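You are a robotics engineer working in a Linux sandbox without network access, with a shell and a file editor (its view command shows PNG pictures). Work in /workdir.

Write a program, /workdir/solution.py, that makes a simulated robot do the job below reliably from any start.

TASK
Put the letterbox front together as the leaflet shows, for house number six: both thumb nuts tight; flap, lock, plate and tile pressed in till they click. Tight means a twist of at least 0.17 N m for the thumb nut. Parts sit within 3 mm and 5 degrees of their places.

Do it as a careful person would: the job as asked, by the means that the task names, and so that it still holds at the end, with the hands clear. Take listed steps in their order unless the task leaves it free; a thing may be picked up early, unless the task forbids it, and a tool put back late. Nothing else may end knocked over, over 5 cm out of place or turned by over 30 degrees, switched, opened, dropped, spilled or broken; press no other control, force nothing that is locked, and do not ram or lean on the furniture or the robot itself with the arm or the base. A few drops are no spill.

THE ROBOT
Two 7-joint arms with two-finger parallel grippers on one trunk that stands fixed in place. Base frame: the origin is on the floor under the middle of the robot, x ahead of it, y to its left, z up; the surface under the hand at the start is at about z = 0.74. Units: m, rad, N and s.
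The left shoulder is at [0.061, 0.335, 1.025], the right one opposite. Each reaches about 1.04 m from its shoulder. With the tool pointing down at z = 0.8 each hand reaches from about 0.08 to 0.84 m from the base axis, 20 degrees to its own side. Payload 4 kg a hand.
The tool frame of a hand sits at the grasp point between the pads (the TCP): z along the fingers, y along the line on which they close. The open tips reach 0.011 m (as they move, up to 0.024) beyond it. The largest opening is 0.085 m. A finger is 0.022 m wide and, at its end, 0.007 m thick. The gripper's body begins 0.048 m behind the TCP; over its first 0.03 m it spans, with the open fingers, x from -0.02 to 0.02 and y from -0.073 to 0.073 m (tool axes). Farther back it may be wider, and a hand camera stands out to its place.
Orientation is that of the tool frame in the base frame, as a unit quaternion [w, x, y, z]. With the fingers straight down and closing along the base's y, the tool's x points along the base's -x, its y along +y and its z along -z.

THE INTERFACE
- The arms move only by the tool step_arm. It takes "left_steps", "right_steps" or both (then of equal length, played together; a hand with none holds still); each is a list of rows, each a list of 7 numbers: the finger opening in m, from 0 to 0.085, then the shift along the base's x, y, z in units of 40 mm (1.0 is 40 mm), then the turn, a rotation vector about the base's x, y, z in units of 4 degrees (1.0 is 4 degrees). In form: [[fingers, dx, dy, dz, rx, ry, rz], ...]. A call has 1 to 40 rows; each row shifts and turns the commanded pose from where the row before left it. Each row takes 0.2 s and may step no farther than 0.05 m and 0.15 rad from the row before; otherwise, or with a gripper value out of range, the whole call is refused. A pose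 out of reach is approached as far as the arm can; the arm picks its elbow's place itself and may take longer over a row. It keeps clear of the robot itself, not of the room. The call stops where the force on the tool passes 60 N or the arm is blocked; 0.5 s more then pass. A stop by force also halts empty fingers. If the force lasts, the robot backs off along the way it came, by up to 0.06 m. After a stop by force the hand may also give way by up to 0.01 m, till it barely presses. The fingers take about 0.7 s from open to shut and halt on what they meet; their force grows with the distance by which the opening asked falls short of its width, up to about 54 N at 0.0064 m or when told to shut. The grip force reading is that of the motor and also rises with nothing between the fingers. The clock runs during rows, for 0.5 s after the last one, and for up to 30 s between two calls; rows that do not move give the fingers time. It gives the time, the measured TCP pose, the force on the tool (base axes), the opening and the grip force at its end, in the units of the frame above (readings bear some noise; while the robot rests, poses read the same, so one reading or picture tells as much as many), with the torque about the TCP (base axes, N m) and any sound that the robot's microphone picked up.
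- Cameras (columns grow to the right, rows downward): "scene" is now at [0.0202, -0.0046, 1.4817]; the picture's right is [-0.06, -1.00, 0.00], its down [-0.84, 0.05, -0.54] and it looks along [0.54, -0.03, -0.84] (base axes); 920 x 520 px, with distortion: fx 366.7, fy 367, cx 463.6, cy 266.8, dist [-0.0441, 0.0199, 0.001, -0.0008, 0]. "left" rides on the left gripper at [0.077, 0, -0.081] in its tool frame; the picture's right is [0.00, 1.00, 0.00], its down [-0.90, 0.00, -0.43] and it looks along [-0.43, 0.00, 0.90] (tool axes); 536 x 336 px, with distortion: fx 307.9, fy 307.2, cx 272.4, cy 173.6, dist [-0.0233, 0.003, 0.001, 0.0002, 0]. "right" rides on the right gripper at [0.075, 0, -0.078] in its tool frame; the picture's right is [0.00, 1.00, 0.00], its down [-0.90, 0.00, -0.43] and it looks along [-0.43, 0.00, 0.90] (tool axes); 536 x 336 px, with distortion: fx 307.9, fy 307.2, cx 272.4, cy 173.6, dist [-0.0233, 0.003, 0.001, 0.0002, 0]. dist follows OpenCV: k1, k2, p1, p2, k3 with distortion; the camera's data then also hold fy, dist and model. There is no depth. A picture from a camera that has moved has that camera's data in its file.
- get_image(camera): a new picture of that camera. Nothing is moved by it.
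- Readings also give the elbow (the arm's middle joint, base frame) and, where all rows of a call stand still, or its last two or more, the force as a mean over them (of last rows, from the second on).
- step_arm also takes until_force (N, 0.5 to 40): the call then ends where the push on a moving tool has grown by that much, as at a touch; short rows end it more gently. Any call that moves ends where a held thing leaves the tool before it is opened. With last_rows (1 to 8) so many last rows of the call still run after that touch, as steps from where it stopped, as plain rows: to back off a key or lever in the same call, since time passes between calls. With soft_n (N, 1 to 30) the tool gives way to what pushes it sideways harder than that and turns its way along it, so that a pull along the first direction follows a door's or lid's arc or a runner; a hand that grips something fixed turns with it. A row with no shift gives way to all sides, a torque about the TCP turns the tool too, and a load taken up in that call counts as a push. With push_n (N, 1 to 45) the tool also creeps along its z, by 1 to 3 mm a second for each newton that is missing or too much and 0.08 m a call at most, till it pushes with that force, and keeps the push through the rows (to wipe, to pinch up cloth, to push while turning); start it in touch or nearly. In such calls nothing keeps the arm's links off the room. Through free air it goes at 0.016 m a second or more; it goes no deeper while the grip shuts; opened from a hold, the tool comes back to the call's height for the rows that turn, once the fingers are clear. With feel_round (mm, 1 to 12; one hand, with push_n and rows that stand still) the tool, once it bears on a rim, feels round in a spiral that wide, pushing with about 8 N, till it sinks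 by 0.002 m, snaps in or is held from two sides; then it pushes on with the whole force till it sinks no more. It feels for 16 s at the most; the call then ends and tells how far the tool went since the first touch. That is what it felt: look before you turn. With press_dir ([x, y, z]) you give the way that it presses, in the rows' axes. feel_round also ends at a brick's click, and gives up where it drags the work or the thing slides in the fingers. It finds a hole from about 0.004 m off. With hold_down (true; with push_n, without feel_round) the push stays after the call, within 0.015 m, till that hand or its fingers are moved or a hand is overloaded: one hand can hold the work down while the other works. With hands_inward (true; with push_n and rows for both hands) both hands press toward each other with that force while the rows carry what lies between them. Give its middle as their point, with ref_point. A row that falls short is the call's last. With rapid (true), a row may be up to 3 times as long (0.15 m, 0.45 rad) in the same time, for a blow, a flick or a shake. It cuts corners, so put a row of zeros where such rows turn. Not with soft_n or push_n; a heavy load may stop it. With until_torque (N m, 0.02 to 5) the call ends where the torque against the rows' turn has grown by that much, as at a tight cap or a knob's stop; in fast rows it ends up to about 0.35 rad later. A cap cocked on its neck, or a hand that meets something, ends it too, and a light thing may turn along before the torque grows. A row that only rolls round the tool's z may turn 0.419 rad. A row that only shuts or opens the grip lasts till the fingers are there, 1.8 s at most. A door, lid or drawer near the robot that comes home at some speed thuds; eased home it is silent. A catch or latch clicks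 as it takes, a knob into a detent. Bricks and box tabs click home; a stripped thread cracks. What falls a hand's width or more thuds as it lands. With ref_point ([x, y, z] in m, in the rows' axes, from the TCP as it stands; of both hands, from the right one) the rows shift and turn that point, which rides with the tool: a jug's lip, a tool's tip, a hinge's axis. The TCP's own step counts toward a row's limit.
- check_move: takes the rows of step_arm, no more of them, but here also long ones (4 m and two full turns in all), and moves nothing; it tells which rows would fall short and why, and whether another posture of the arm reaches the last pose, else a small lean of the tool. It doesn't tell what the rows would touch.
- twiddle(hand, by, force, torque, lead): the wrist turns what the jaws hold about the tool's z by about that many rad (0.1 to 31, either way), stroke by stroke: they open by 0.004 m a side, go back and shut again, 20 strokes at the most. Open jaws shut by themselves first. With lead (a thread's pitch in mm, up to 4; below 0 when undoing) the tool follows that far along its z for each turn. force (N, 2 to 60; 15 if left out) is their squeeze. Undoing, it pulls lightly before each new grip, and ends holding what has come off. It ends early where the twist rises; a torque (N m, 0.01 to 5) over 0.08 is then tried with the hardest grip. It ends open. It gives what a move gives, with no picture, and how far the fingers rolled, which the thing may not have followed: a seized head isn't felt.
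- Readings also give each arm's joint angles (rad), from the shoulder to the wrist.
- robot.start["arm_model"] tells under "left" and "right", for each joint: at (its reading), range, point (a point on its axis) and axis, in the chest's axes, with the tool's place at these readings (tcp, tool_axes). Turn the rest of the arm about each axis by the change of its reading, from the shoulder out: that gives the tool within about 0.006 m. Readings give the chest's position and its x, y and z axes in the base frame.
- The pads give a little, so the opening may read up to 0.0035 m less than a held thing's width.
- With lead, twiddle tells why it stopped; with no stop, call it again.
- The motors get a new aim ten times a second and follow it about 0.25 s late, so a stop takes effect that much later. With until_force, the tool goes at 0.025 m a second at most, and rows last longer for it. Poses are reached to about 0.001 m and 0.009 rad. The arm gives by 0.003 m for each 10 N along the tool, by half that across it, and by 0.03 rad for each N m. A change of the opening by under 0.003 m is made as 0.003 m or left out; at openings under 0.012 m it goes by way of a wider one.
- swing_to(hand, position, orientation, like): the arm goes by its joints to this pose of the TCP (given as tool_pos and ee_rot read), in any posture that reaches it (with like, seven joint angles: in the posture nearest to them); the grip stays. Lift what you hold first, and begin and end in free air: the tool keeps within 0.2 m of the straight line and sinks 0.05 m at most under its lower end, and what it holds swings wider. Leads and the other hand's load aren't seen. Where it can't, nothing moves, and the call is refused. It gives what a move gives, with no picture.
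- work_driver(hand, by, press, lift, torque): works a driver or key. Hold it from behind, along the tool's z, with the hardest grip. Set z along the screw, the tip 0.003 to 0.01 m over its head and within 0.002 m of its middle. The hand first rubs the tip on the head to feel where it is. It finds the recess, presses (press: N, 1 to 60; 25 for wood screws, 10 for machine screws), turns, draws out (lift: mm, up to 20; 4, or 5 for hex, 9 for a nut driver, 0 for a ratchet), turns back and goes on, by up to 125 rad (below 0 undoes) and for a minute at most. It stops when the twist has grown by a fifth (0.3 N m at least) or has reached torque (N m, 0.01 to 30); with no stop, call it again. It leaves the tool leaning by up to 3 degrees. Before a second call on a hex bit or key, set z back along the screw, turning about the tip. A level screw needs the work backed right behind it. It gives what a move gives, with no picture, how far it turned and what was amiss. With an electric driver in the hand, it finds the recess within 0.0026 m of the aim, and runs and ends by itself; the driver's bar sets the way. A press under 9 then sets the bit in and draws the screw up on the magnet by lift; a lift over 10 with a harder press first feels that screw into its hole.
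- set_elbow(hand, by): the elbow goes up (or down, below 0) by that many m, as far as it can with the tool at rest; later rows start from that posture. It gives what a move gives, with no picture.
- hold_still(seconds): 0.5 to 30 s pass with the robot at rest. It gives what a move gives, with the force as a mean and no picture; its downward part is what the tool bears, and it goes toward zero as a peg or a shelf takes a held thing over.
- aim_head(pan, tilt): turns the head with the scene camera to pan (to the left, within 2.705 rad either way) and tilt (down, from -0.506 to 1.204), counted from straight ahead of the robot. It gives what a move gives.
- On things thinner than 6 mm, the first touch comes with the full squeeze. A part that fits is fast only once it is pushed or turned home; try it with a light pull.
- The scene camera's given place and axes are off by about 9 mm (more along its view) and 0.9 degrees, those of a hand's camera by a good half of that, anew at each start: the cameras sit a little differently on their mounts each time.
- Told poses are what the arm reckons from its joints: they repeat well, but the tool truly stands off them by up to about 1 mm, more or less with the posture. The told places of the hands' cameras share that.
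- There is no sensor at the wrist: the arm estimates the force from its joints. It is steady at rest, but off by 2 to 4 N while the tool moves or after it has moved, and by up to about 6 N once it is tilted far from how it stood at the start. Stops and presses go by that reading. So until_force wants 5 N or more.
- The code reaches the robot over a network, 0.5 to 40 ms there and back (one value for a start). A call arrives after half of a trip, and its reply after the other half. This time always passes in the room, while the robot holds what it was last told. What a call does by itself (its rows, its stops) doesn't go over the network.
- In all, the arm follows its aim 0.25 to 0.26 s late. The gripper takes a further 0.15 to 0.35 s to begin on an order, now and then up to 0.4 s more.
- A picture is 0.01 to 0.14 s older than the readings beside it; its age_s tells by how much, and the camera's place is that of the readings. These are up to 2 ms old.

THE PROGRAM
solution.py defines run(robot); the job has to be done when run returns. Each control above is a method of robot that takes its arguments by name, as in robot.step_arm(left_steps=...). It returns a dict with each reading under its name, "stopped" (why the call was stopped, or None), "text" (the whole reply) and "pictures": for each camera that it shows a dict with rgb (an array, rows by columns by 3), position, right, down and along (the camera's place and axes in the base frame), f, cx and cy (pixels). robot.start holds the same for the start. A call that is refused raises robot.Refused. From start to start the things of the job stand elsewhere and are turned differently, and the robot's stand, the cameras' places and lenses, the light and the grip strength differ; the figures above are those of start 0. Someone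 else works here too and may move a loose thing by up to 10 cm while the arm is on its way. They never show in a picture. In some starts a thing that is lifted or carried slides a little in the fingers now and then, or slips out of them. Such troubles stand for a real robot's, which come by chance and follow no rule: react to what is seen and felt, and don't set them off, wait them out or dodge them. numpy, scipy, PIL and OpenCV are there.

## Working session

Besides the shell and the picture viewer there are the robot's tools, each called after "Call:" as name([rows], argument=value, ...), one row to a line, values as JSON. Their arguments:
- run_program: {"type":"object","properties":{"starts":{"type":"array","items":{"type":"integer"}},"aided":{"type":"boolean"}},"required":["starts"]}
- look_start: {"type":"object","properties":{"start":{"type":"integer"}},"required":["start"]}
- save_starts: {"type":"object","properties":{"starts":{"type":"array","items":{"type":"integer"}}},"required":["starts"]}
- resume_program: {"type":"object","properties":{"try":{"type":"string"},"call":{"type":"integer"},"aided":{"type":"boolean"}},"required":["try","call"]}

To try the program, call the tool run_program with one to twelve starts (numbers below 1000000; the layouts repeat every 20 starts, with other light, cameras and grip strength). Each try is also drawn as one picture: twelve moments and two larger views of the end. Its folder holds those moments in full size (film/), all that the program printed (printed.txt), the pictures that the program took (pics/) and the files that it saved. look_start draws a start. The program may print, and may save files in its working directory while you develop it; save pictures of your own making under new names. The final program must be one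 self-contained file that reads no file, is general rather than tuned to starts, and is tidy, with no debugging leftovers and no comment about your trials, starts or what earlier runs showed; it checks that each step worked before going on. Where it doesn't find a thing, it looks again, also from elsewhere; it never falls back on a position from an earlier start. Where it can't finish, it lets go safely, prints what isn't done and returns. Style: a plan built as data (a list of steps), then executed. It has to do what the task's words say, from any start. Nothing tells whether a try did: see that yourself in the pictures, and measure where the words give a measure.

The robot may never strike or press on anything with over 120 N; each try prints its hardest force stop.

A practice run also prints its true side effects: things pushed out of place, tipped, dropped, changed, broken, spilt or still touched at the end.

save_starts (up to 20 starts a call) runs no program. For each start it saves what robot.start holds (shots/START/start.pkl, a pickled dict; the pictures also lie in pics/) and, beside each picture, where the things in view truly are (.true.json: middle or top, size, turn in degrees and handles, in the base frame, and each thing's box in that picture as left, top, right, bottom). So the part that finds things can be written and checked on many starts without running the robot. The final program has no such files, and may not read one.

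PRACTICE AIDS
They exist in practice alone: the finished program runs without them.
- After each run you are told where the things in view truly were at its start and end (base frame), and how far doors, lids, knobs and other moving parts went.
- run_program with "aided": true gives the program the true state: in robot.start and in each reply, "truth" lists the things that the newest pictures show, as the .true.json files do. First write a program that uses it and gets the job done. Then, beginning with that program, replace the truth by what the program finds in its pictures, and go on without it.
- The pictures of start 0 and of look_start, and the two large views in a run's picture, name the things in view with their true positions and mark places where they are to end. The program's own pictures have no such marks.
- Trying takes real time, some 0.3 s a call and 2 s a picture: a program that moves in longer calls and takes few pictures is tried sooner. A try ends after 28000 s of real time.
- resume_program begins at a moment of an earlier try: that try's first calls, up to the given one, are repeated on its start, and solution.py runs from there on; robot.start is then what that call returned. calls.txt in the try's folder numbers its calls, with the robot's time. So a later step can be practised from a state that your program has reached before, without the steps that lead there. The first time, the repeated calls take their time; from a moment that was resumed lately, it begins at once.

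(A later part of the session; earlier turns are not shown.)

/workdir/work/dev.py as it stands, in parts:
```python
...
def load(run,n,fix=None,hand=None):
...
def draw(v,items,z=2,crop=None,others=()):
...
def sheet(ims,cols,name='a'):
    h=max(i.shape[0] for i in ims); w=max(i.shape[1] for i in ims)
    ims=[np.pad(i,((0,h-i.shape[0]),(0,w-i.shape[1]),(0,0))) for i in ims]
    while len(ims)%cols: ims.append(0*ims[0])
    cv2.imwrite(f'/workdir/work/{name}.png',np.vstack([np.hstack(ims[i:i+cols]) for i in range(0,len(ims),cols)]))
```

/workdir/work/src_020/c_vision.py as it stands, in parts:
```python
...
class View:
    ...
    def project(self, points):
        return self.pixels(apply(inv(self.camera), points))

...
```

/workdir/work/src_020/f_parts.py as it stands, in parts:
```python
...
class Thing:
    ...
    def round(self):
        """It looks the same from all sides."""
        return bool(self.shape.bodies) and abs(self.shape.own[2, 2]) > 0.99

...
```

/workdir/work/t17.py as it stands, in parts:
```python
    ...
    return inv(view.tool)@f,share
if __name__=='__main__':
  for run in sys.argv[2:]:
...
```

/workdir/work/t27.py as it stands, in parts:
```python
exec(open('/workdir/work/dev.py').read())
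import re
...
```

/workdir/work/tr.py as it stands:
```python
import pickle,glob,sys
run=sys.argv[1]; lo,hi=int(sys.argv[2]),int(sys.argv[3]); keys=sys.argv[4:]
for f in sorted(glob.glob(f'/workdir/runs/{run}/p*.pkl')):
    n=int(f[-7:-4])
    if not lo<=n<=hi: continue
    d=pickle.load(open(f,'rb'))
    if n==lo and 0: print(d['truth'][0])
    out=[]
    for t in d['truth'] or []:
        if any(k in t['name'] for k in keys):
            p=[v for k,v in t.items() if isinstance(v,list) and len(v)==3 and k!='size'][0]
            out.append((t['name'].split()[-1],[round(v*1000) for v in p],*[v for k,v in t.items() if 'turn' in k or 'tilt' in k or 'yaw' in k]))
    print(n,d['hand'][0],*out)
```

Call:
run_program(starts=[40,41,42,43,45,46,47,48,51,58], aided=true)

```text
start 40: the program ran to its end; ended at 1226 s after 596 calls; force stops 0; side effects: lb nut1 on the floor; picture: runs/021_start40/film.png
truly, at the start (base frame, m): letterbox frame middle [0.534, -0.02, 0.757], turned -93.0 degrees; letterbox hatch middle [0.602, 0.293, 0.753], turned -75.0 degrees; face panel middle [0.402, 0.253, 0.756], turned -117.0 degrees; slot flap middle [0.345, -0.045, 0.75], turned -82.0 degrees; thumb nut middle [0.429, -0.189, 0.75], turned -31.0 degrees; thumb nut middle [0.421, -0.267, 0.75], turned -100.0 degrees; lock barrel middle [0.316, -0.252, 0.751], turned -99.0 degrees; mail plate middle [0.722, -0.261, 0.747], turned -40.0 degrees; number tile middle [0.504, -0.238, 0.747], turned -43.0 degrees; panel rest middle [0.402, 0.253, 0.746], turned -117.0 degrees; letterbox leaflet middle [0.804, 0.112, 0.873], turned -93.0 degrees; boxwood sprig middle [0.521, 0.5, 0.815], turned -90.0 degrees; boxwood sprig middle [0.601, 0.5, 0.815], turned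 -90.0 degrees
truly, at the end (base frame, m): letterbox frame middle [0.534, -0.02, 0.757], turned -93.0 degrees; letterbox hatch middle [0.512, -0.018, 0.779], turned -93.0 degrees; face panel middle [0.5, -0.017, 0.78], turned -93.0 degrees; slot flap middle [0.592, -0.023, 0.777], turned -93.0 degrees; thumb nut middle [0.346, -0.113, 0.752], turned -119.0 degrees; lock barrel middle [0.316, -0.252, 0.751], turned -99.0 degrees; mail plate middle [0.722, -0.261, 0.747], turned -40.0 degrees; number tile middle [0.504, -0.238, 0.747], turned -43.0 degrees; boxwood sprig middle [0.521, 0.5, 0.815], turned -90.0 degrees; boxwood sprig middle [0.521, 0.58, 0.815], turned -90.0 degrees; pot lid middle [0.395, 0.54, 0.762], turned -90.0 degrees; boxwood sprig middle [0.601, 0.5, 0.815], turned -90.0 degrees; brass pot middle [0.395, 0.69, 0.771], turned -90.0 degrees; boxwood sprig middle [0.601, 0.58, 0.815], turned -90.0 degrees; sprig block middle [0.56, 0.54, 0.76], turned -90.0 degrees; panel rest middle [0.401, 0.253, 0.746], turned -117.0 degrees
[40] FAILED flap the left hand did not get there: the held thing left the tool (hook) 
[65] FAILED flap the right hand did not get there: stopped in row 9 (right hand): the held thin
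[133] FAILED hatch the left hand did not get there: the held thing left the tool (hook) 
[229] FAILED left nut the right hand did not get there: the held thing left the tool (hook) 
[280] FAILED left nut the right hand did not get there: stopped in row 8 (right hand): the held 
[341] FAILED left nut the nut does not go in 
[404] FAILED left nut the nut does not go in 
[467] FAILED left nut the nut is not where it was 
[510] FAILED left nut the right hand did not get clear: stopped in row 3 (right hand): the held 
[587] FAILED left nut the nut does not go in 
Not done: left nut, right nut, lock, plate, tile (the nut does not go in).

start 41: the program ran to its end; ended at 1437 s after 827 calls; force stops 0; side effects: none; picture: runs/021_start41/film.png
truly, at the start (base frame, m): letterbox frame middle [0.496, -0.036, 0.757], turned 69.0 degrees; letterbox hatch middle [0.639, 0.276, 0.753], turned -76.0 degrees; face panel middle [0.441, 0.237, 0.756], turned -80.0 degrees; slot flap middle [0.704, -0.193, 0.75], turned 95.0 degrees; thumb nut middle [0.409, -0.225, 0.75], turned -65.0 degrees; thumb nut middle [0.514, -0.267, 0.75], turned -126.0 degrees; lock barrel middle [0.637, -0.223, 0.751], turned 151.0 degrees; mail plate middle [0.572, -0.341, 0.747], turned -176.0 degrees; number tile middle [0.594, -0.284, 0.747], turned -39.0 degrees; panel rest middle [0.441, 0.237, 0.746], turned -80.0 degrees; boxwood sprig middle [0.571, 0.45, 0.815], turned -90.0 degrees; boxwood sprig middle [0.651, 0.45, 0.815], turned -90.0 degrees; letterbox leaflet middle [0.873, -0.06, 0.873], turned -94.0 degrees
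truly, at the end (base frame, m): letterbox frame middle [0.496, -0.035, 0.757], turned 70.0 degrees; letterbox hatch middle [0.516, -0.044, 0.782], turned 69.0 degrees; face panel middle [0.528, -0.049, 0.783], turned 69.0 degrees; slot flap middle [0.441, -0.015, 0.777], turned 70.0 degrees; thumb nut middle [0.409, -0.225, 0.75], turned -65.0 degrees; thumb nut middle [0.638, -0.08, 0.75], turned -171.0 degrees; lock barrel middle [0.637, -0.223, 0.751], turned 151.0 degrees; mail plate middle [0.572, -0.341, 0.747], turned -176.0 degrees; number tile middle [0.594, -0.284, 0.747], turned -39.0 degrees; pot lid middle [0.445, 0.49, 0.762], turned -90.0 degrees; boxwood sprig middle [0.571, 0.45, 0.815], turned -90.0 degrees; boxwood sprig middle [0.571, 0.53, 0.815], turned -90.0 degrees; brass pot middle [0.445, 0.64, 0.771], turned -90.0 degrees; boxwood sprig middle [0.651, 0.45, 0.815], turned -90.0 degrees; boxwood sprig middle [0.651, 0.53, 0.815], turned -90.0 degrees; panel rest middle [0.441, 0.238, 0.746], turned -80.0 degrees
[145] FAILED left nut the right hand did not get there: the held thing left the tool (hook) 
[194] FAILED left nut the nut is not where it was 
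[318] FAILED left nut no hand can take the nut to its place 
[445] FAILED left nut no hand can take the nut to its place 
[570] FAILED left nut no hand can take the nut to its place 
[697] FAILED left nut no hand can take the nut to its place 
[823] FAILED left nut no hand can take the nut to its place 
Not done: left nut, right nut, lock, plate, tile (no hand can take the nut to its place).

start 42: the program ran to its end; ended at 1450 s after 544 calls; force stops 0; side effects: none; picture: runs/021_start42/film.png
truly, at the start (base frame, m): letterbox frame middle [0.441, -0.026, 0.757], turned -91.0 degrees; letterbox hatch middle [0.551, 0.27, 0.753], turned -94.0 degrees; face panel middle [0.404, 0.232, 0.756], turned -91.0 degrees; slot flap middle [0.27, -0.03, 0.75], turned -95.0 degrees; thumb nut middle [0.287, -0.189, 0.75], turned 85.0 degrees; thumb nut middle [0.287, -0.303, 0.75], turned -60.0 degrees; lock barrel middle [0.414, -0.239, 0.751], turned -44.0 degrees; mail plate middle [0.606, -0.304, 0.747], turned 25.0 degrees; number tile middle [0.573, -0.207, 0.747], turned -154.0 degrees; panel rest middle [0.404, 0.232, 0.746], turned -91.0 degrees; boxwood sprig middle [0.471, 0.45, 0.815], turned -90.0 degrees; boxwood sprig middle [0.551, 0.45, 0.815], turned -90.0 degrees; letterbox leaflet middle [0.784, 0.032, 0.873], turned -95.0 degrees
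truly, at the end (base frame, m): letterbox frame middle [0.441, -0.025, 0.757], turned -90.0 degrees; letterbox hatch middle [0.419, -0.026, 0.779], turned -90.0 degrees; face panel middle [0.407, -0.026, 0.78], turned -90.0 degrees; slot flap middle [0.499, -0.026, 0.777], turned -90.0 degrees; thumb nut middle [0.408, 0.061, 0.794], turned 93.0 degrees; thumb nut middle [0.406, -0.111, 0.794], turned -49.0 degrees; lock barrel middle [0.399, -0.029, 0.782], turned 90.0 degrees; mail plate middle [0.415, 0.015, 0.788], turned -90.0 degrees; number tile middle [0.407, -0.072, 0.788], turned -90.0 degrees; boxwood sprig middle [0.471, 0.45, 0.815], turned -90.0 degrees; boxwood sprig middle [0.471, 0.53, 0.815], turned -90.0 degrees; pot lid middle [0.345, 0.49, 0.762], turned -90.0 degrees; boxwood sprig middle [0.551, 0.45, 0.815], turned -90.0 degrees; boxwood sprig middle [0.551, 0.53, 0.815], turned -90.0 degrees; brass pot middle [0.345, 0.64, 0.771], turned -90.0 degrees; sprig block middle [0.51, 0.49, 0.76], turned -90.0 degrees
[78] FAILED hatch the left hand did not get there: the held thing left the tool (hook) 
[148] FAILED panel the panel is not where it was 
[175] FAILED panel the left hand did not get there: the held thing left the tool (hook) 
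[288] FAILED right nut the left hand did not get there: the held thing left the tool (hook) 
[336] FAILED lock the right hand did not get there: the held thing left the tool (hook) 
[363] FAILED lock the lock is not where it was 
[509] FAILED tile the right hand did not get there: the held thing left the tool (hook)

start 43: the program ran to its end; ended at 1197 s after 456 calls; force stops 0; side effects: none; picture: runs/021_start43/film.png
truly, at the start (base frame, m): letterbox frame middle [0.54, 0.029, 0.757], turned 180.0 degrees; letterbox hatch middle [0.577, 0.343, 0.753], turned 62.0 degrees; face panel middle [0.372, 0.244, 0.756], turned -90.0 degrees; slot flap middle [0.344, -0.048, 0.75], turned -83.0 degrees; thumb nut middle [0.434, -0.175, 0.75], turned 110.0 degrees; thumb nut middle [0.457, -0.246, 0.75], turned -56.0 degrees; lock barrel middle [0.601, -0.17, 0.751], turned -160.0 degrees; mail plate middle [0.544, -0.179, 0.747], turned -126.0 degrees; number tile middle [0.339, -0.231, 0.747], turned 102.0 degrees; panel rest middle [0.372, 0.244, 0.746], turned -90.0 degrees; letterbox leaflet middle [0.816, 0.04, 0.873], turned -89.0 degrees
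truly, at the end (base frame, m): letterbox frame middle [0.54, 0.03, 0.757], turned 180.0 degrees; letterbox hatch middle [0.54, 0.051, 0.779], turned 180.0 degrees; face panel middle [0.541, 0.063, 0.78], turned 180.0 degrees; slot flap middle [0.54, -0.028, 0.777], turned 0.0 degrees; thumb nut middle [0.626, 0.063, 0.794], turned 98.0 degrees; thumb nut middle [0.454, 0.064, 0.794], turned -39.0 degrees; lock barrel middle [0.537, 0.071, 0.786], turned 178.0 degrees; mail plate middle [0.544, -0.179, 0.747], turned -126.0 degrees; number tile middle [0.339, -0.231, 0.747], turned 102.0 degrees; boxwood sprig middle [0.521, 0.5, 0.815], turned -90.0 degrees; boxwood sprig middle [0.521, 0.58, 0.815], turned -90.0 degrees; pot lid middle [0.395, 0.54, 0.762], turned -90.0 degrees; boxwood sprig middle [0.601, 0.5, 0.815], turned -90.0 degrees; brass pot middle [0.395, 0.69, 0.771], turned -90.0 degrees; boxwood sprig middle [0.601, 0.58, 0.815], turned -90.0 degrees; panel rest middle [0.372, 0.244, 0.746], turned -90.0 degrees
 ],
       [-5.66,  5.66,  2.5 ],
       [-6.35,  4.87,  2.5 ],
       [-6.93,  4.  ,  2.5 ],
       [-7.39,  3.06,  2.5 ],
       [-7.73,  2.07,  2.5 ],
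       [-7.93,  1.04,  2.5 ],
       [-8.  ,  0.  ,  2.5 ],
       [-7.93, -1.04,  2.5 ],
       [-7.73, -2.07,  2.5 ],
       [-7.39, -3.06,  2.5 ],
       [-6.93, -4.  ,  2.5 ],
       [-6.35, -4.87,  2.5 ],
       [-5.66, -5.66,  2.5 ],
       [-4.87, -6.35,  2.5 ],
       [-4.  , -6.93,  2.5 ],
       [-3.06, -7.39,  2.5 ],
       [-2.07, -7.73,  2.5 ],
       [-1.04, -7.93,  2.5 ],
       [-0.  , -8.  ,  2.5 ],
       [ 1.04, -7.93,  2.5 ],
       [ 2.07, -7.73,  2.5 ],
       [ 3.06, -7.39,  2.5 ],
       [ 4.  , -6.93,  2.5 ],
       [ 4.87, -6.35,  2.5 ],
       [ 5.66, -5.66,  2.5 ],
       [ 6.35, -4.87,  2.5 ],
       [ 6.93, -4.  ,  2.5 ],
       [ 7.39, -3.06,  2.5 ],
       [ 7.73, -2.07,  2.5 ],
       [ 7.93, -1.04,  2.5 ],
       [ 8.  ,  0.  , 16.5 ],
       [ 7.93,  1.04, 16.5 ],
       [ 7.73,  2.07, 16.5 ],
       [ 7.39,  3.06, 16.5 ],
       [ 6.93,  4.  , 16.5 ],
       [ 6.35,  4.87, 16.5 ],
       [ 5.66,  5.66, 16.5 ],
       [ 4.87,  6.35, 16.5 ],
       [ 4.  ,  6.93, 16.5 ],
       [ 3.06,  7.39, 16.5 ],
       [ 2.07,  7.73, 16.5 ],
       [ 1.04,  7.93, 16.5 ],
       [ 0.  ,  8.  , 16.5 ],
       [-1.04,  7.93, 16.5 ],
       [-2.07,  7.73, 16.5 ],
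       [-3.06,  7.39, 16.5 ],
       [-4.  ,  6.93, 16.5 ],
       [-4.87,  6.35, 16.5 ],
       [-5.66,  5.66, 16.5 ],
       [-6.35,  4.87, 16.5 ],
       [-6.93,  4.  , 16.5 ],
       [-7.39,  3.06, 16.5 ],
       [-7.73,  2.07, 16.5 ],
       [-7.93,  1.04, 16.5 ],
       [-8.  ,  0.  , 16.5 ],
       [-7.93, -1.04, 16.5 ],
       [-7.73, -2.07, 16.5 ],
       [-7.39, -3.06, 16.5 ],
       [-6.93, -4.  , 16.5 ],
       [-6.35, -4.87, 16.5 ],
       [-5.66, -5.66, 16.5 ],
       [-4.87, -6.35, 16.5 ],
       [-4.  , -6.93, 16.5 ],
       [-3.06, -7.39, 16.5 ],
       [-2.07, -7.73, 16.5 ],
       [-1.04, -7.93, 16.5 ],
       [-0.  , -8.  , 16.5 ],
       [ 1.04, -7.93, 16.5 ],
       [ 2.07, -7.73, 16.5 ],
       [ 3.06, -7.39, 16.5 ],
       [ 4.  , -6.93, 16.5 ],
       [ 4.87, -6.35, 16.5 ],
       [ 5.66, -5.66, 16.5 ],
       [ 6.35, -4.87, 16.5 ],
       [ 6.93, -4.  , 16.5 ],
       [ 7.39, -3.06, 16.5 ],
       [ 7.73, -2.07, 16.5 ],
       [ 7.93, -1.04, 16.5 ]])], boxes=[], posts=[], faint=[], own=array([[1., 0., 0., 0.],
       [0., 1., 0., 0.],
       [0., 0., 1., 0.],
       [0., 0., 0., 1.]])) is not in list).

start 45: the program ran to its end; ended at 2280 s after 1149 calls; force stops 0; side effects: none; picture: runs/021_start45/film.png
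truly, at the start (base frame, m): letterbox frame middle [0.442, 0.085, 0.757], turned -89.0 degrees; letterbox hatch middle [0.505, 0.366, 0.753], turned -93.0 degrees; face panel middle [0.336, 0.366, 0.756], turned -70.0 degrees; slot flap middle [0.27, 0.061, 0.75], turned -93.0 degrees; thumb nut middle [0.455, -0.103, 0.75], turned -31.0 degrees; thumb nut middle [0.416, -0.203, 0.75], turned -102.0 degrees; lock barrel middle [0.503, -0.163, 0.751], turned 20.0 degrees; mail plate middle [0.552, -0.153, 0.747], turned 73.0 degrees; number tile middle [0.615, -0.183, 0.747], turned -168.0 degrees; letterbox leaflet middle [0.699, 0.151, 0.873], turned -95.0 degrees; panel rest middle [0.336, 0.366, 0.746], turned -70.0 degrees; boxwood sprig middle [0.472, 0.549, 0.815], turned -90.0 degrees; boxwood sprig middle [0.552, 0.55, 0.815], turned -90.0 degrees
truly, at the end (base frame, m): letterbox frame middle [0.439, 0.083, 0.757], turned -90.0 degrees; letterbox hatch middle [0.418, 0.083, 0.779], turned -90.0 degrees; face panel middle [0.406, 0.084, 0.78], turned -90.0 degrees; slot flap middle [0.497, 0.083, 0.777], turned -90.0 degrees; thumb nut middle [0.455, -0.103, 0.75], turned -31.0 degrees; thumb nut middle [0.48, 0.284, 0.75], turned 105.0 degrees; lock barrel middle [0.503, -0.163, 0.751], turned 20.0 degrees; mail plate middle [0.552, -0.153, 0.747], turned 73.0 degrees; number tile middle [0.615, -0.183, 0.747], turned -168.0 degrees; boxwood sprig middle [0.472, 0.549, 0.815], turned -90.0 degrees; boxwood sprig middle [0.472, 0.629, 0.815], turned -90.0 degrees; pot lid middle [0.345, 0.59, 0.762], turned -90.0 degrees; boxwood sprig middle [0.552, 0.55, 0.815], turned -90.0 degrees; panel rest middle [0.337, 0.366, 0.746], turned -70.0 degrees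; boxwood sprig middle [0.552, 0.629, 0.815], turned -90.0 degrees; sprig block middle [0.51, 0.59, 0.76], turned -90.0 degrees
[73] FAILED hatch the left hand did not get there: the held thing left the tool (hook) 
[99] FAILED hatch the fingers did not close on the hatch 
[156] FAILED hatch the fingers met something over the hatch 
[283] FAILED hatch no hand can take the hatch to its place 
[354] FAILED panel the left hand did not get there: the held thing left the tool (hook) 
[431] FAILED left nut the right hand did not get there: the held thing left the tool (hook) 
[508] FAILED left nut the nut does not go in 
[640] FAILED left nut no hand can take the nut to its place 
[769] FAILED left nut no hand can take the nut to its place 
[895] FAILED left nut no hand can take the nut to its place 
[1014] FAILED left nut no hand can take the nut to its place 
[1145] FAILED left nut no hand can take the nut to its place 
Not done: left nut, right nut, lock, plate, tile (no hand can take the nut to its place).

start 46: the program ran to its end; ended at 1667 s after 920 calls; force stops 0; side effects: none; picture: runs/021_start46/film.png
truly, at the start (base frame, m): letterbox frame middle [0.661, -0.031, 0.757], turned 145.0 degrees; letterbox hatch middle [0.905, 0.142, 0.753], turned -118.0 degrees; face panel middle [0.741, 0.263, 0.756], turned -122.0 degrees; slot flap middle [0.501, 0.092, 0.75], turned 41.0 degrees; thumb nut middle [0.435, -0.044, 0.75], turned -165.0 degrees; thumb nut middle [0.382, -0.129, 0.75], turned -154.0 degrees; lock barrel middle [0.52, -0.131, 0.751], turned -134.0 degrees; mail plate middle [0.54, -0.257, 0.747], turned -32.0 degrees; number tile middle [0.657, -0.297, 0.747], turned 37.0 degrees
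truly, at the end (base frame, m): letterbox frame middle [0.626, -0.05, 0.757], turned 145.0 degrees; letterbox hatch middle [0.638, -0.032, 0.779], turned 145.0 degrees; face panel middle [0.644, -0.022, 0.78], turned 145.0 degrees; slot flap middle [0.593, -0.098, 0.777], turned -35.0 degrees; thumb nut middle [0.397, -0.041, 0.75], turned -13.0 degrees; thumb nut middle [0.382, -0.129, 0.75], turned -154.0 degrees; lock barrel middle [0.52, -0.131, 0.751], turned -134.0 degrees; mail plate middle [0.54, -0.257, 0.747], turned -32.0 degrees; number tile middle [0.657, -0.297, 0.747], turned 37.0 degrees
[207] FAILED left nut the right hand did not get there: the held thing left the tool (hook) 
[282] FAILED left nut the nut does not go in 
[415] FAILED left nut no hand can take the nut to its place 
[541] FAILED left nut no hand can take the nut to its place 
[664] FAILED left nut no hand can take the nut to its place 
[791] FAILED left nut no hand can take the nut to its place 
[916] FAILED left nut no hand can take the nut to its place 
Not done: left nut, right nut, lock, plate, tile (no hand can take the nut to its place).

start 47: the program ran to its end; ended at 1454 s after 610 calls; force stops 0; side effects: lb nut1 on the floor; picture: runs/021_start47/film.png
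truly, at the start (base frame, m): letterbox frame middle [0.408, -0.046, 0.757], turned -91.0 degrees; letterbox hatch middle [0.525, 0.207, 0.753], turned 87.0 degrees; face panel middle [0.307, 0.212, 0.756], turned -103.0 degrees; slot flap middle [0.275, -0.065, 0.75], turned 94.0 degrees; thumb nut middle [0.218, -0.147, 0.75], turned -85.0 degrees; thumb nut middle [0.235, -0.22, 0.75], turned -81.0 degrees; lock barrel middle [0.465, -0.33, 0.751], turned 130.0 degrees; mail plate middle [0.601, -0.256, 0.747], turned 161.0 degrees; number tile middle [0.427, -0.262, 0.747], turned 5.0 degrees; letterbox leaflet middle [0.727, 0.06, 0.873], turned -92.0 degrees; panel rest middle [0.307, 0.212, 0.746], turned -103.0 degrees; boxwood sprig middle [0.421, 0.45, 0.815], turned -90.0 degrees; boxwood sprig middle [0.501, 0.45, 0.815], turned -90.0 degrees
truly, at the end (base frame, m): letterbox frame middle [0.408, -0.046, 0.757], turned -91.0 degrees; letterbox hatch middle [0.386, -0.047, 0.779], turned -91.0 degrees; face panel middle [0.373, -0.046, 0.78], turned -91.0 degrees; slot flap middle [0.466, -0.047, 0.777], turned 89.0 degrees; thumb nut middle [0.375, 0.039, 0.794], turned -61.0 degrees; lock barrel middle [0.465, -0.33, 0.751], turned 130.0 degrees; mail plate middle [0.603, -0.261, 0.747], turned 138.0 degrees; number tile middle [0.427, -0.262, 0.747], turned 5.0 degrees; boxwood sprig middle [0.421, 0.45, 0.815], turned -90.0 degrees; boxwood sprig middle [0.421, 0.53, 0.815], turned -90.0 degrees; boxwood sprig middle [0.501, 0.45, 0.815], turned -90.0 degrees; boxwood sprig middle [0.501, 0.53, 0.815], turned -90.0 degrees; pot lid middle [0.295, 0.49, 0.762], turned -90.0 degrees; brass pot middle [0.295, 0.64, 0.771], turned -90.0 degrees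; sprig block middle [0.46, 0.49, 0.76], turned -90.0 degrees; round planter middle [0.455, 0.64, 0.789], turned -90.0 degrees
[42] FAILED flap the left hand did not get there: the held thing left the tool (hook) 
[65] FAILED flap the fingers did not close on the flap 
[163] FAILED hatch the left hand did not get there: the held thing left the tool (hook) 
[290] FAILED left nut the left hand did not get there: the held thing left the tool (hook) 
[339] FAILED right nut the left hand did not get there: the held thing left the tool (hook) 
[385] FAILED right nut the right hand did not get there: stopped in row 10 (right hand): the hel
[440] FAILED right nut no nut is to be seen 
[525] FAILED right nut the nut does not go in 
[552] FAILED right nut the fingers did not close on the nut 
[584] FAILED right nut the nut is not where it was 
[606] FAILED right nut the fingers did not close on the nut 
Not done: right nut, lock, plate, tile (the fingers did not close on the nut).

start 48: the program ran to its end; ended at 731 s after 283 calls; force stops 0; side effects: none; picture: runs/021_start48/film.png
truly, at the start (base frame, m): letterbox frame middle [0.493, -0.052, 0.757], turned -179.0 degrees; letterbox hatch middle [0.539, 0.249, 0.753], turned -91.0 degrees; face panel middle [0.341, 0.166, 0.756], turned -67.0 degrees; slot flap middle [0.285, -0.146, 0.75], turned -81.0 degrees; thumb nut middle [0.471, -0.338, 0.75], turned 4.0 degrees; thumb nut middle [0.262, -0.293, 0.75], turned -89.0 degrees; lock barrel middle [0.552, -0.245, 0.751], turned -159.0 degrees; mail plate middle [0.494, -0.228, 0.747], turned 88.0 degrees; number tile middle [0.372, -0.251, 0.747], turned -64.0 degrees; panel rest middle [0.341, 0.166, 0.746], turned -67.0 degrees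; boxwood sprig middle [0.471, 0.4, 0.815], turned -90.0 degrees
truly, at the end (base frame, m): letterbox frame middle [0.495, -0.052, 0.757], turned -180.0 degrees; letterbox hatch middle [0.495, -0.03, 0.779], turned -179.0 degrees; face panel middle [0.341, 0.116, 0.744], turned -165.0 degrees; slot flap middle [0.495, -0.11, 0.777], turned 0.0 degrees; thumb nut middle [0.471, -0.338, 0.75], turned 4.0 degrees; thumb nut middle [0.262, -0.293, 0.75], turned -89.0 degrees; lock barrel middle [0.552, -0.245, 0.751], turned -159.0 degrees; mail plate middle [0.494, -0.228, 0.747], turned 88.0 degrees; number tile middle [0.372, -0.251, 0.747], turned -64.0 degrees; boxwood sprig middle [0.471, 0.48, 0.815], turned -90.0 degrees; boxwood sprig middle [0.471, 0.4, 0.815], turned -90.0 degrees; pot lid middle [0.345, 0.44, 0.762], turned -90.0 degrees; brass pot middle [0.345, 0.59, 0.771], turned -90.0 degrees; boxwood sprig middle [0.551, 0.48, 0.815], turned -90.0 degrees; boxwood sprig middle [0.551, 0.4, 0.815], turned -90.0 degrees; round planter middle [0.505, 0.59, 0.789], turned -90.0 degrees
[113] FAILED panel the left hand did not get there: the held thing left the tool (hook) 
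[147] FAILED panel the fingers met something over the panel 
[169] FAILED panel the fingers met something over the panel 
[204] FAILED panel the fingers did not close on the panel 
[224] FAILED panel the fingers met something over the panel 
[259] FAILED panel the fingers did not close on the panel 
[279] FAILED panel the fingers met something over the panel 
Not done: panel, left nut, right nut, lock, plate, tile (the fingers met something over the panel).

start 51: the program ran to its end; ended at 1015 s after 392 calls; force stops 0; side effects: none; picture: runs/021_start51/film.png
truly, at the start (base frame, m): letterbox frame middle [0.417, 0.102, 0.757], turned -1.0 degrees; letterbox hatch middle [0.485, 0.365, 0.753], turned 78.0 degrees; face panel middle [0.327, 0.359, 0.756], turned -80.0 degrees; slot flap middle [0.236, 0.132, 0.75], turned -86.0 degrees; thumb nut middle [0.35, -0.106, 0.75], turned 70.0 degrees; thumb nut middle [0.363, -0.182, 0.75], turned -77.0 degrees; lock barrel middle [0.252, -0.185, 0.751], turned -46.0 degrees; mail plate middle [0.423, -0.055, 0.747], turned 26.0 degrees; number tile middle [0.532, -0.159, 0.747], turned -169.0 degrees; letterbox leaflet middle [0.73, -0.004, 0.873], turned -86.0 degrees; boxwood sprig middle [0.502, 0.55, 0.815], turned -90.0 degrees; boxwood sprig middle [0.422, 0.549, 0.815], turned -90.0 degrees; panel rest middle [0.327, 0.359, 0.746], turned -80.0 degrees; boxwood sprig middle [0.502, 0.629, 0.815], turned -90.0 degrees; boxwood sprig middle [0.422, 0.629, 0.815], turned -90.0 degrees; sprig block middle [0.46, 0.59, 0.76], turned -90.0 degrees
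truly, at the end (base frame, m): letterbox frame middle [0.419, 0.1, 0.757], turned 0.0 degrees; letterbox hatch middle [0.419, 0.078, 0.779], turned 0.0 degrees; face panel middle [0.42, 0.066, 0.78], turned 0.0 degrees; slot flap middle [0.419, 0.158, 0.777], turned 0.0 degrees; thumb nut middle [0.505, 0.066, 0.794], turned 85.0 degrees; thumb nut middle [0.333, 0.066, 0.794], turned -63.0 degrees; lock barrel middle [0.422, 0.058, 0.782], turned -1.0 degrees; mail plate middle [0.379, 0.074, 0.788], turned 0.0 degrees; number tile middle [0.466, 0.066, 0.788], turned 0.0 degrees; boxwood sprig middle [0.422, 0.549, 0.815], turned -90.0 degrees; boxwood sprig middle [0.422, 0.629, 0.815], turned -90.0 degrees; boxwood sprig middle [0.502, 0.55, 0.815], turned -90.0 degrees; pot lid middle [0.295, 0.59, 0.762], turned -90.0 degrees; boxwood sprig middle [0.502, 0.629, 0.815], turned -90.0 degrees; panel rest middle [0.327, 0.359, 0.746], turned -79.0 degrees; sprig block middle [0.46, 0.59, 0.76], turned -90.0 degrees
[163] FAILED right nut the right hand did not get there: the held thing left the tool (hook) 
[328] FAILED tile the right hand did not get there: the held thing left the tool (hook)

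start 58: the program ran to its end; ended at 1404 s after 540 calls; force stops 0; side effects: none; picture: runs/021_start58/film.png
truly, at the start (base frame, m): letterbox frame middle [0.481, 0.052, 0.757], turned -91.0 degrees; letterbox hatch middle [0.558, 0.346, 0.753], turned 79.0 degrees; face panel middle [0.363, 0.329, 0.756], turned -107.0 degrees; slot flap middle [0.336, 0.034, 0.75], turned -97.0 degrees; thumb nut middle [0.457, -0.124, 0.75], turned -69.0 degrees; thumb nut middle [0.402, -0.164, 0.75], turned -77.0 degrees; lock barrel middle [0.533, -0.121, 0.751], turned -166.0 degrees; mail plate middle [0.708, -0.046, 0.747], turned -9.0 degrees; number tile middle [0.597, -0.165, 0.747], turned 116.0 degrees; panel rest middle [0.363, 0.329, 0.746], turned -107.0 degrees; boxwood sprig middle [0.522, 0.549, 0.815], turned -90.0 degrees; letterbox leaflet middle [0.801, 0.227, 0.873], turned -90.0 degrees; boxwood sprig middle [0.602, 0.55, 0.815], turned -90.0 degrees
truly, at the end (base frame, m): letterbox frame middle [0.482, 0.051, 0.757], turned -91.0 degrees; letterbox hatch middle [0.459, 0.051, 0.779], turned -91.0 degrees; face panel middle [0.447, 0.051, 0.78], turned -91.0 degrees; slot flap middle [0.54, 0.05, 0.777], turned -91.0 degrees; thumb nut middle [0.449, 0.137, 0.794], turned -55.0 degrees; thumb nut middle [0.445, -0.035, 0.794], turned -94.0 degrees; lock barrel middle [0.439, 0.048, 0.782], turned 87.0 degrees; mail plate middle [0.456, 0.091, 0.788], turned -91.0 degrees; number tile middle [0.446, 0.005, 0.788], turned -91.0 degrees; boxwood sprig middle [0.522, 0.549, 0.815], turned -90.0 degrees; pot lid middle [0.395, 0.59, 0.762], turned -90.0 degrees; boxwood sprig middle [0.522, 0.629, 0.815], turned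 -90.0 degrees; panel rest middle [0.363, 0.329, 0.746], turned -107.0 degrees; boxwood sprig middle [0.602, 0.55, 0.815], turned -90.0 degrees; boxwood sprig middle [0.602, 0.629, 0.815], turned -90.0 degrees; brass pot middle [0.395, 0.74, 0.771], turned -90.0 degrees
[44] FAILED flap the left hand did not get there: the held thing left the tool (hook) 
[125] FAILED hatch the left hand did not get there: the held thing left the tool (hook) 
[300] FAILED lock the right hand did not get there: the held thing left the tool (hook) 
[427] FAILED plate the right hand did not get there: the held thing left the tool (hook)
```

```bash
cd /workdir && cat > work/t28.py <<'E'
exec(open('/workdir/work/dev.py').read())
def truths(v,key):
    for t in v.truth or []:
        if key in t['name']:
            p=[x for k,x in t.items() if isinstance(x,list) and len(x)==3 and k!='size'][0]
            yield np.array(p)*1000,[x for k,x in t.items() if 'turn' in k][0],[x for k,x in t.items() if 'tilt' in k][0],t
if __name__=='__main__':
    ims=[];seen=set()
    for d in sorted(glob.glob('/workdir/runs/021_*')):
        for f in sorted(glob.glob(d+'/p*.pkl')):
            dd=pickle.load(open(f,'rb'))
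            if dd['hand']=='scene' or dd['state']['load']: continue
            v=None
            for t in dd['truth'] or []:
                if 'nut' in t['name'] and [x for k,x in t.items() if 'tilt' in k][0]>8:
                    v=v or load(os.path.basename(d),f[-8:-4])
                    p=np.array([x for k,x in t.items() if isinstance(x,list) and len(x)==3 and k!='size'][0])*1000
                    dist=norm(p-v.camera[:3,3]); key=(d,tuple(np.round(p/6)))
                    u=v.project(p)
                    if dist<215 and key not in seen and 60<u[0]<470 and 40<u[1]<230:
                        seen.add(key); im=draw(v,[],z=3,crop=(p,34)); tilt=[x for k,x in t.items() if 'tilt' in k][0]
                        cv2.putText(im,f'{d[-2:]}/{f[-7:-4]} t{tilt} z{p[2]:.0f}',(2,14),0,.5,(255,255,255),1); ims.append(im)
    print(len(ims),t); sheet(ims[:48],8)
E
python3 work/t28.py
```

```text
Traceback (most recent call last):
  File "/workdir/work/t28.py", line 16, in <module>
    v=v or load(os.path.basename(d),f[-8:-4])
           ~~~~^^^^^^^^^^^^^^^^^^^^^^^^^^^^^^
  File "<string>", line 8, in load
IndexError: list index out of range
```

View /workdir/work/a.png

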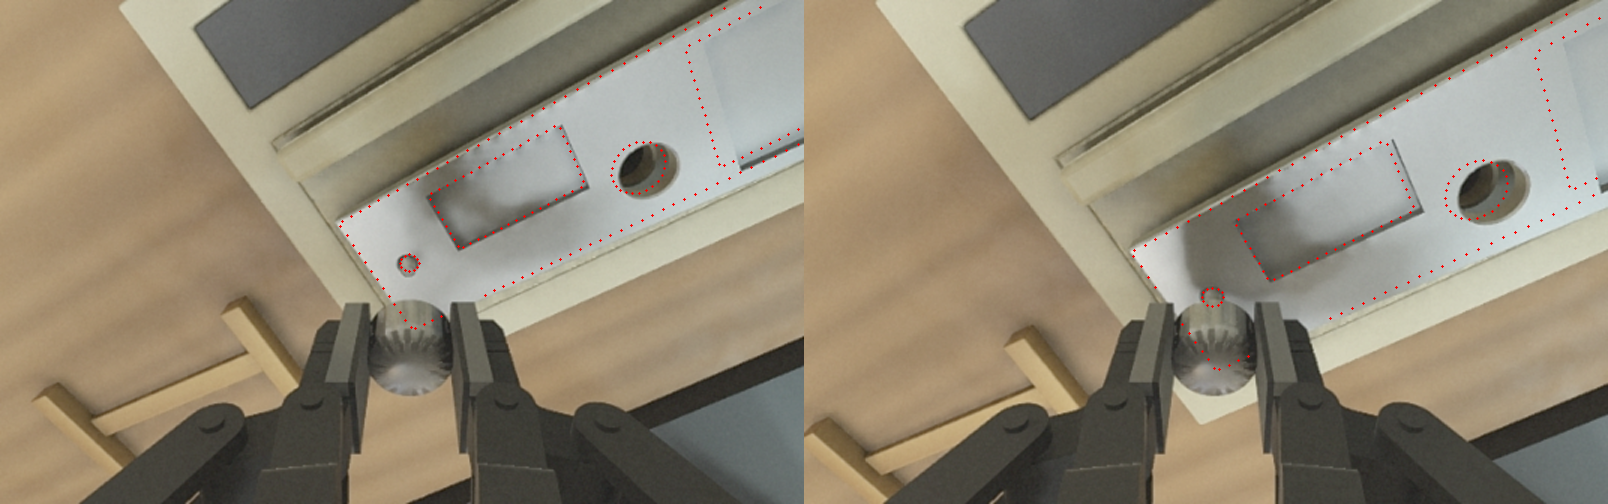

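```bash
cd /workdir && sed -i "s/f\[-8:-4\])/os.path.basename(f)[:-4])/; s/{f\[-7:-4\]}/{os.path.basename(f)[1:-4]}/" work/t28.py && sed -i "s/n=int(f\[-7:-4\])/n=int(f.split('\/')[-1][1:-4])/; s/sorted(glob.glob(f'\/workdir\/runs\/{run}\/p\*.pkl'))/sorted(glob.glob(f'\/workdir\/runs\/{run}\/p*.pkl'),key=lambda f:(len(f),f))/" work/tr.py && python3 work/t28.py
```

```text
23 {'name': 'boxwood sprig', 'centre': [0.602, 0.629, 0.815], 'size': [0.045, 0.045, 0.138], 'yaw': -90.0, 'tilt': 1, 'foot_top_z': [0.745, 0.885]}
```

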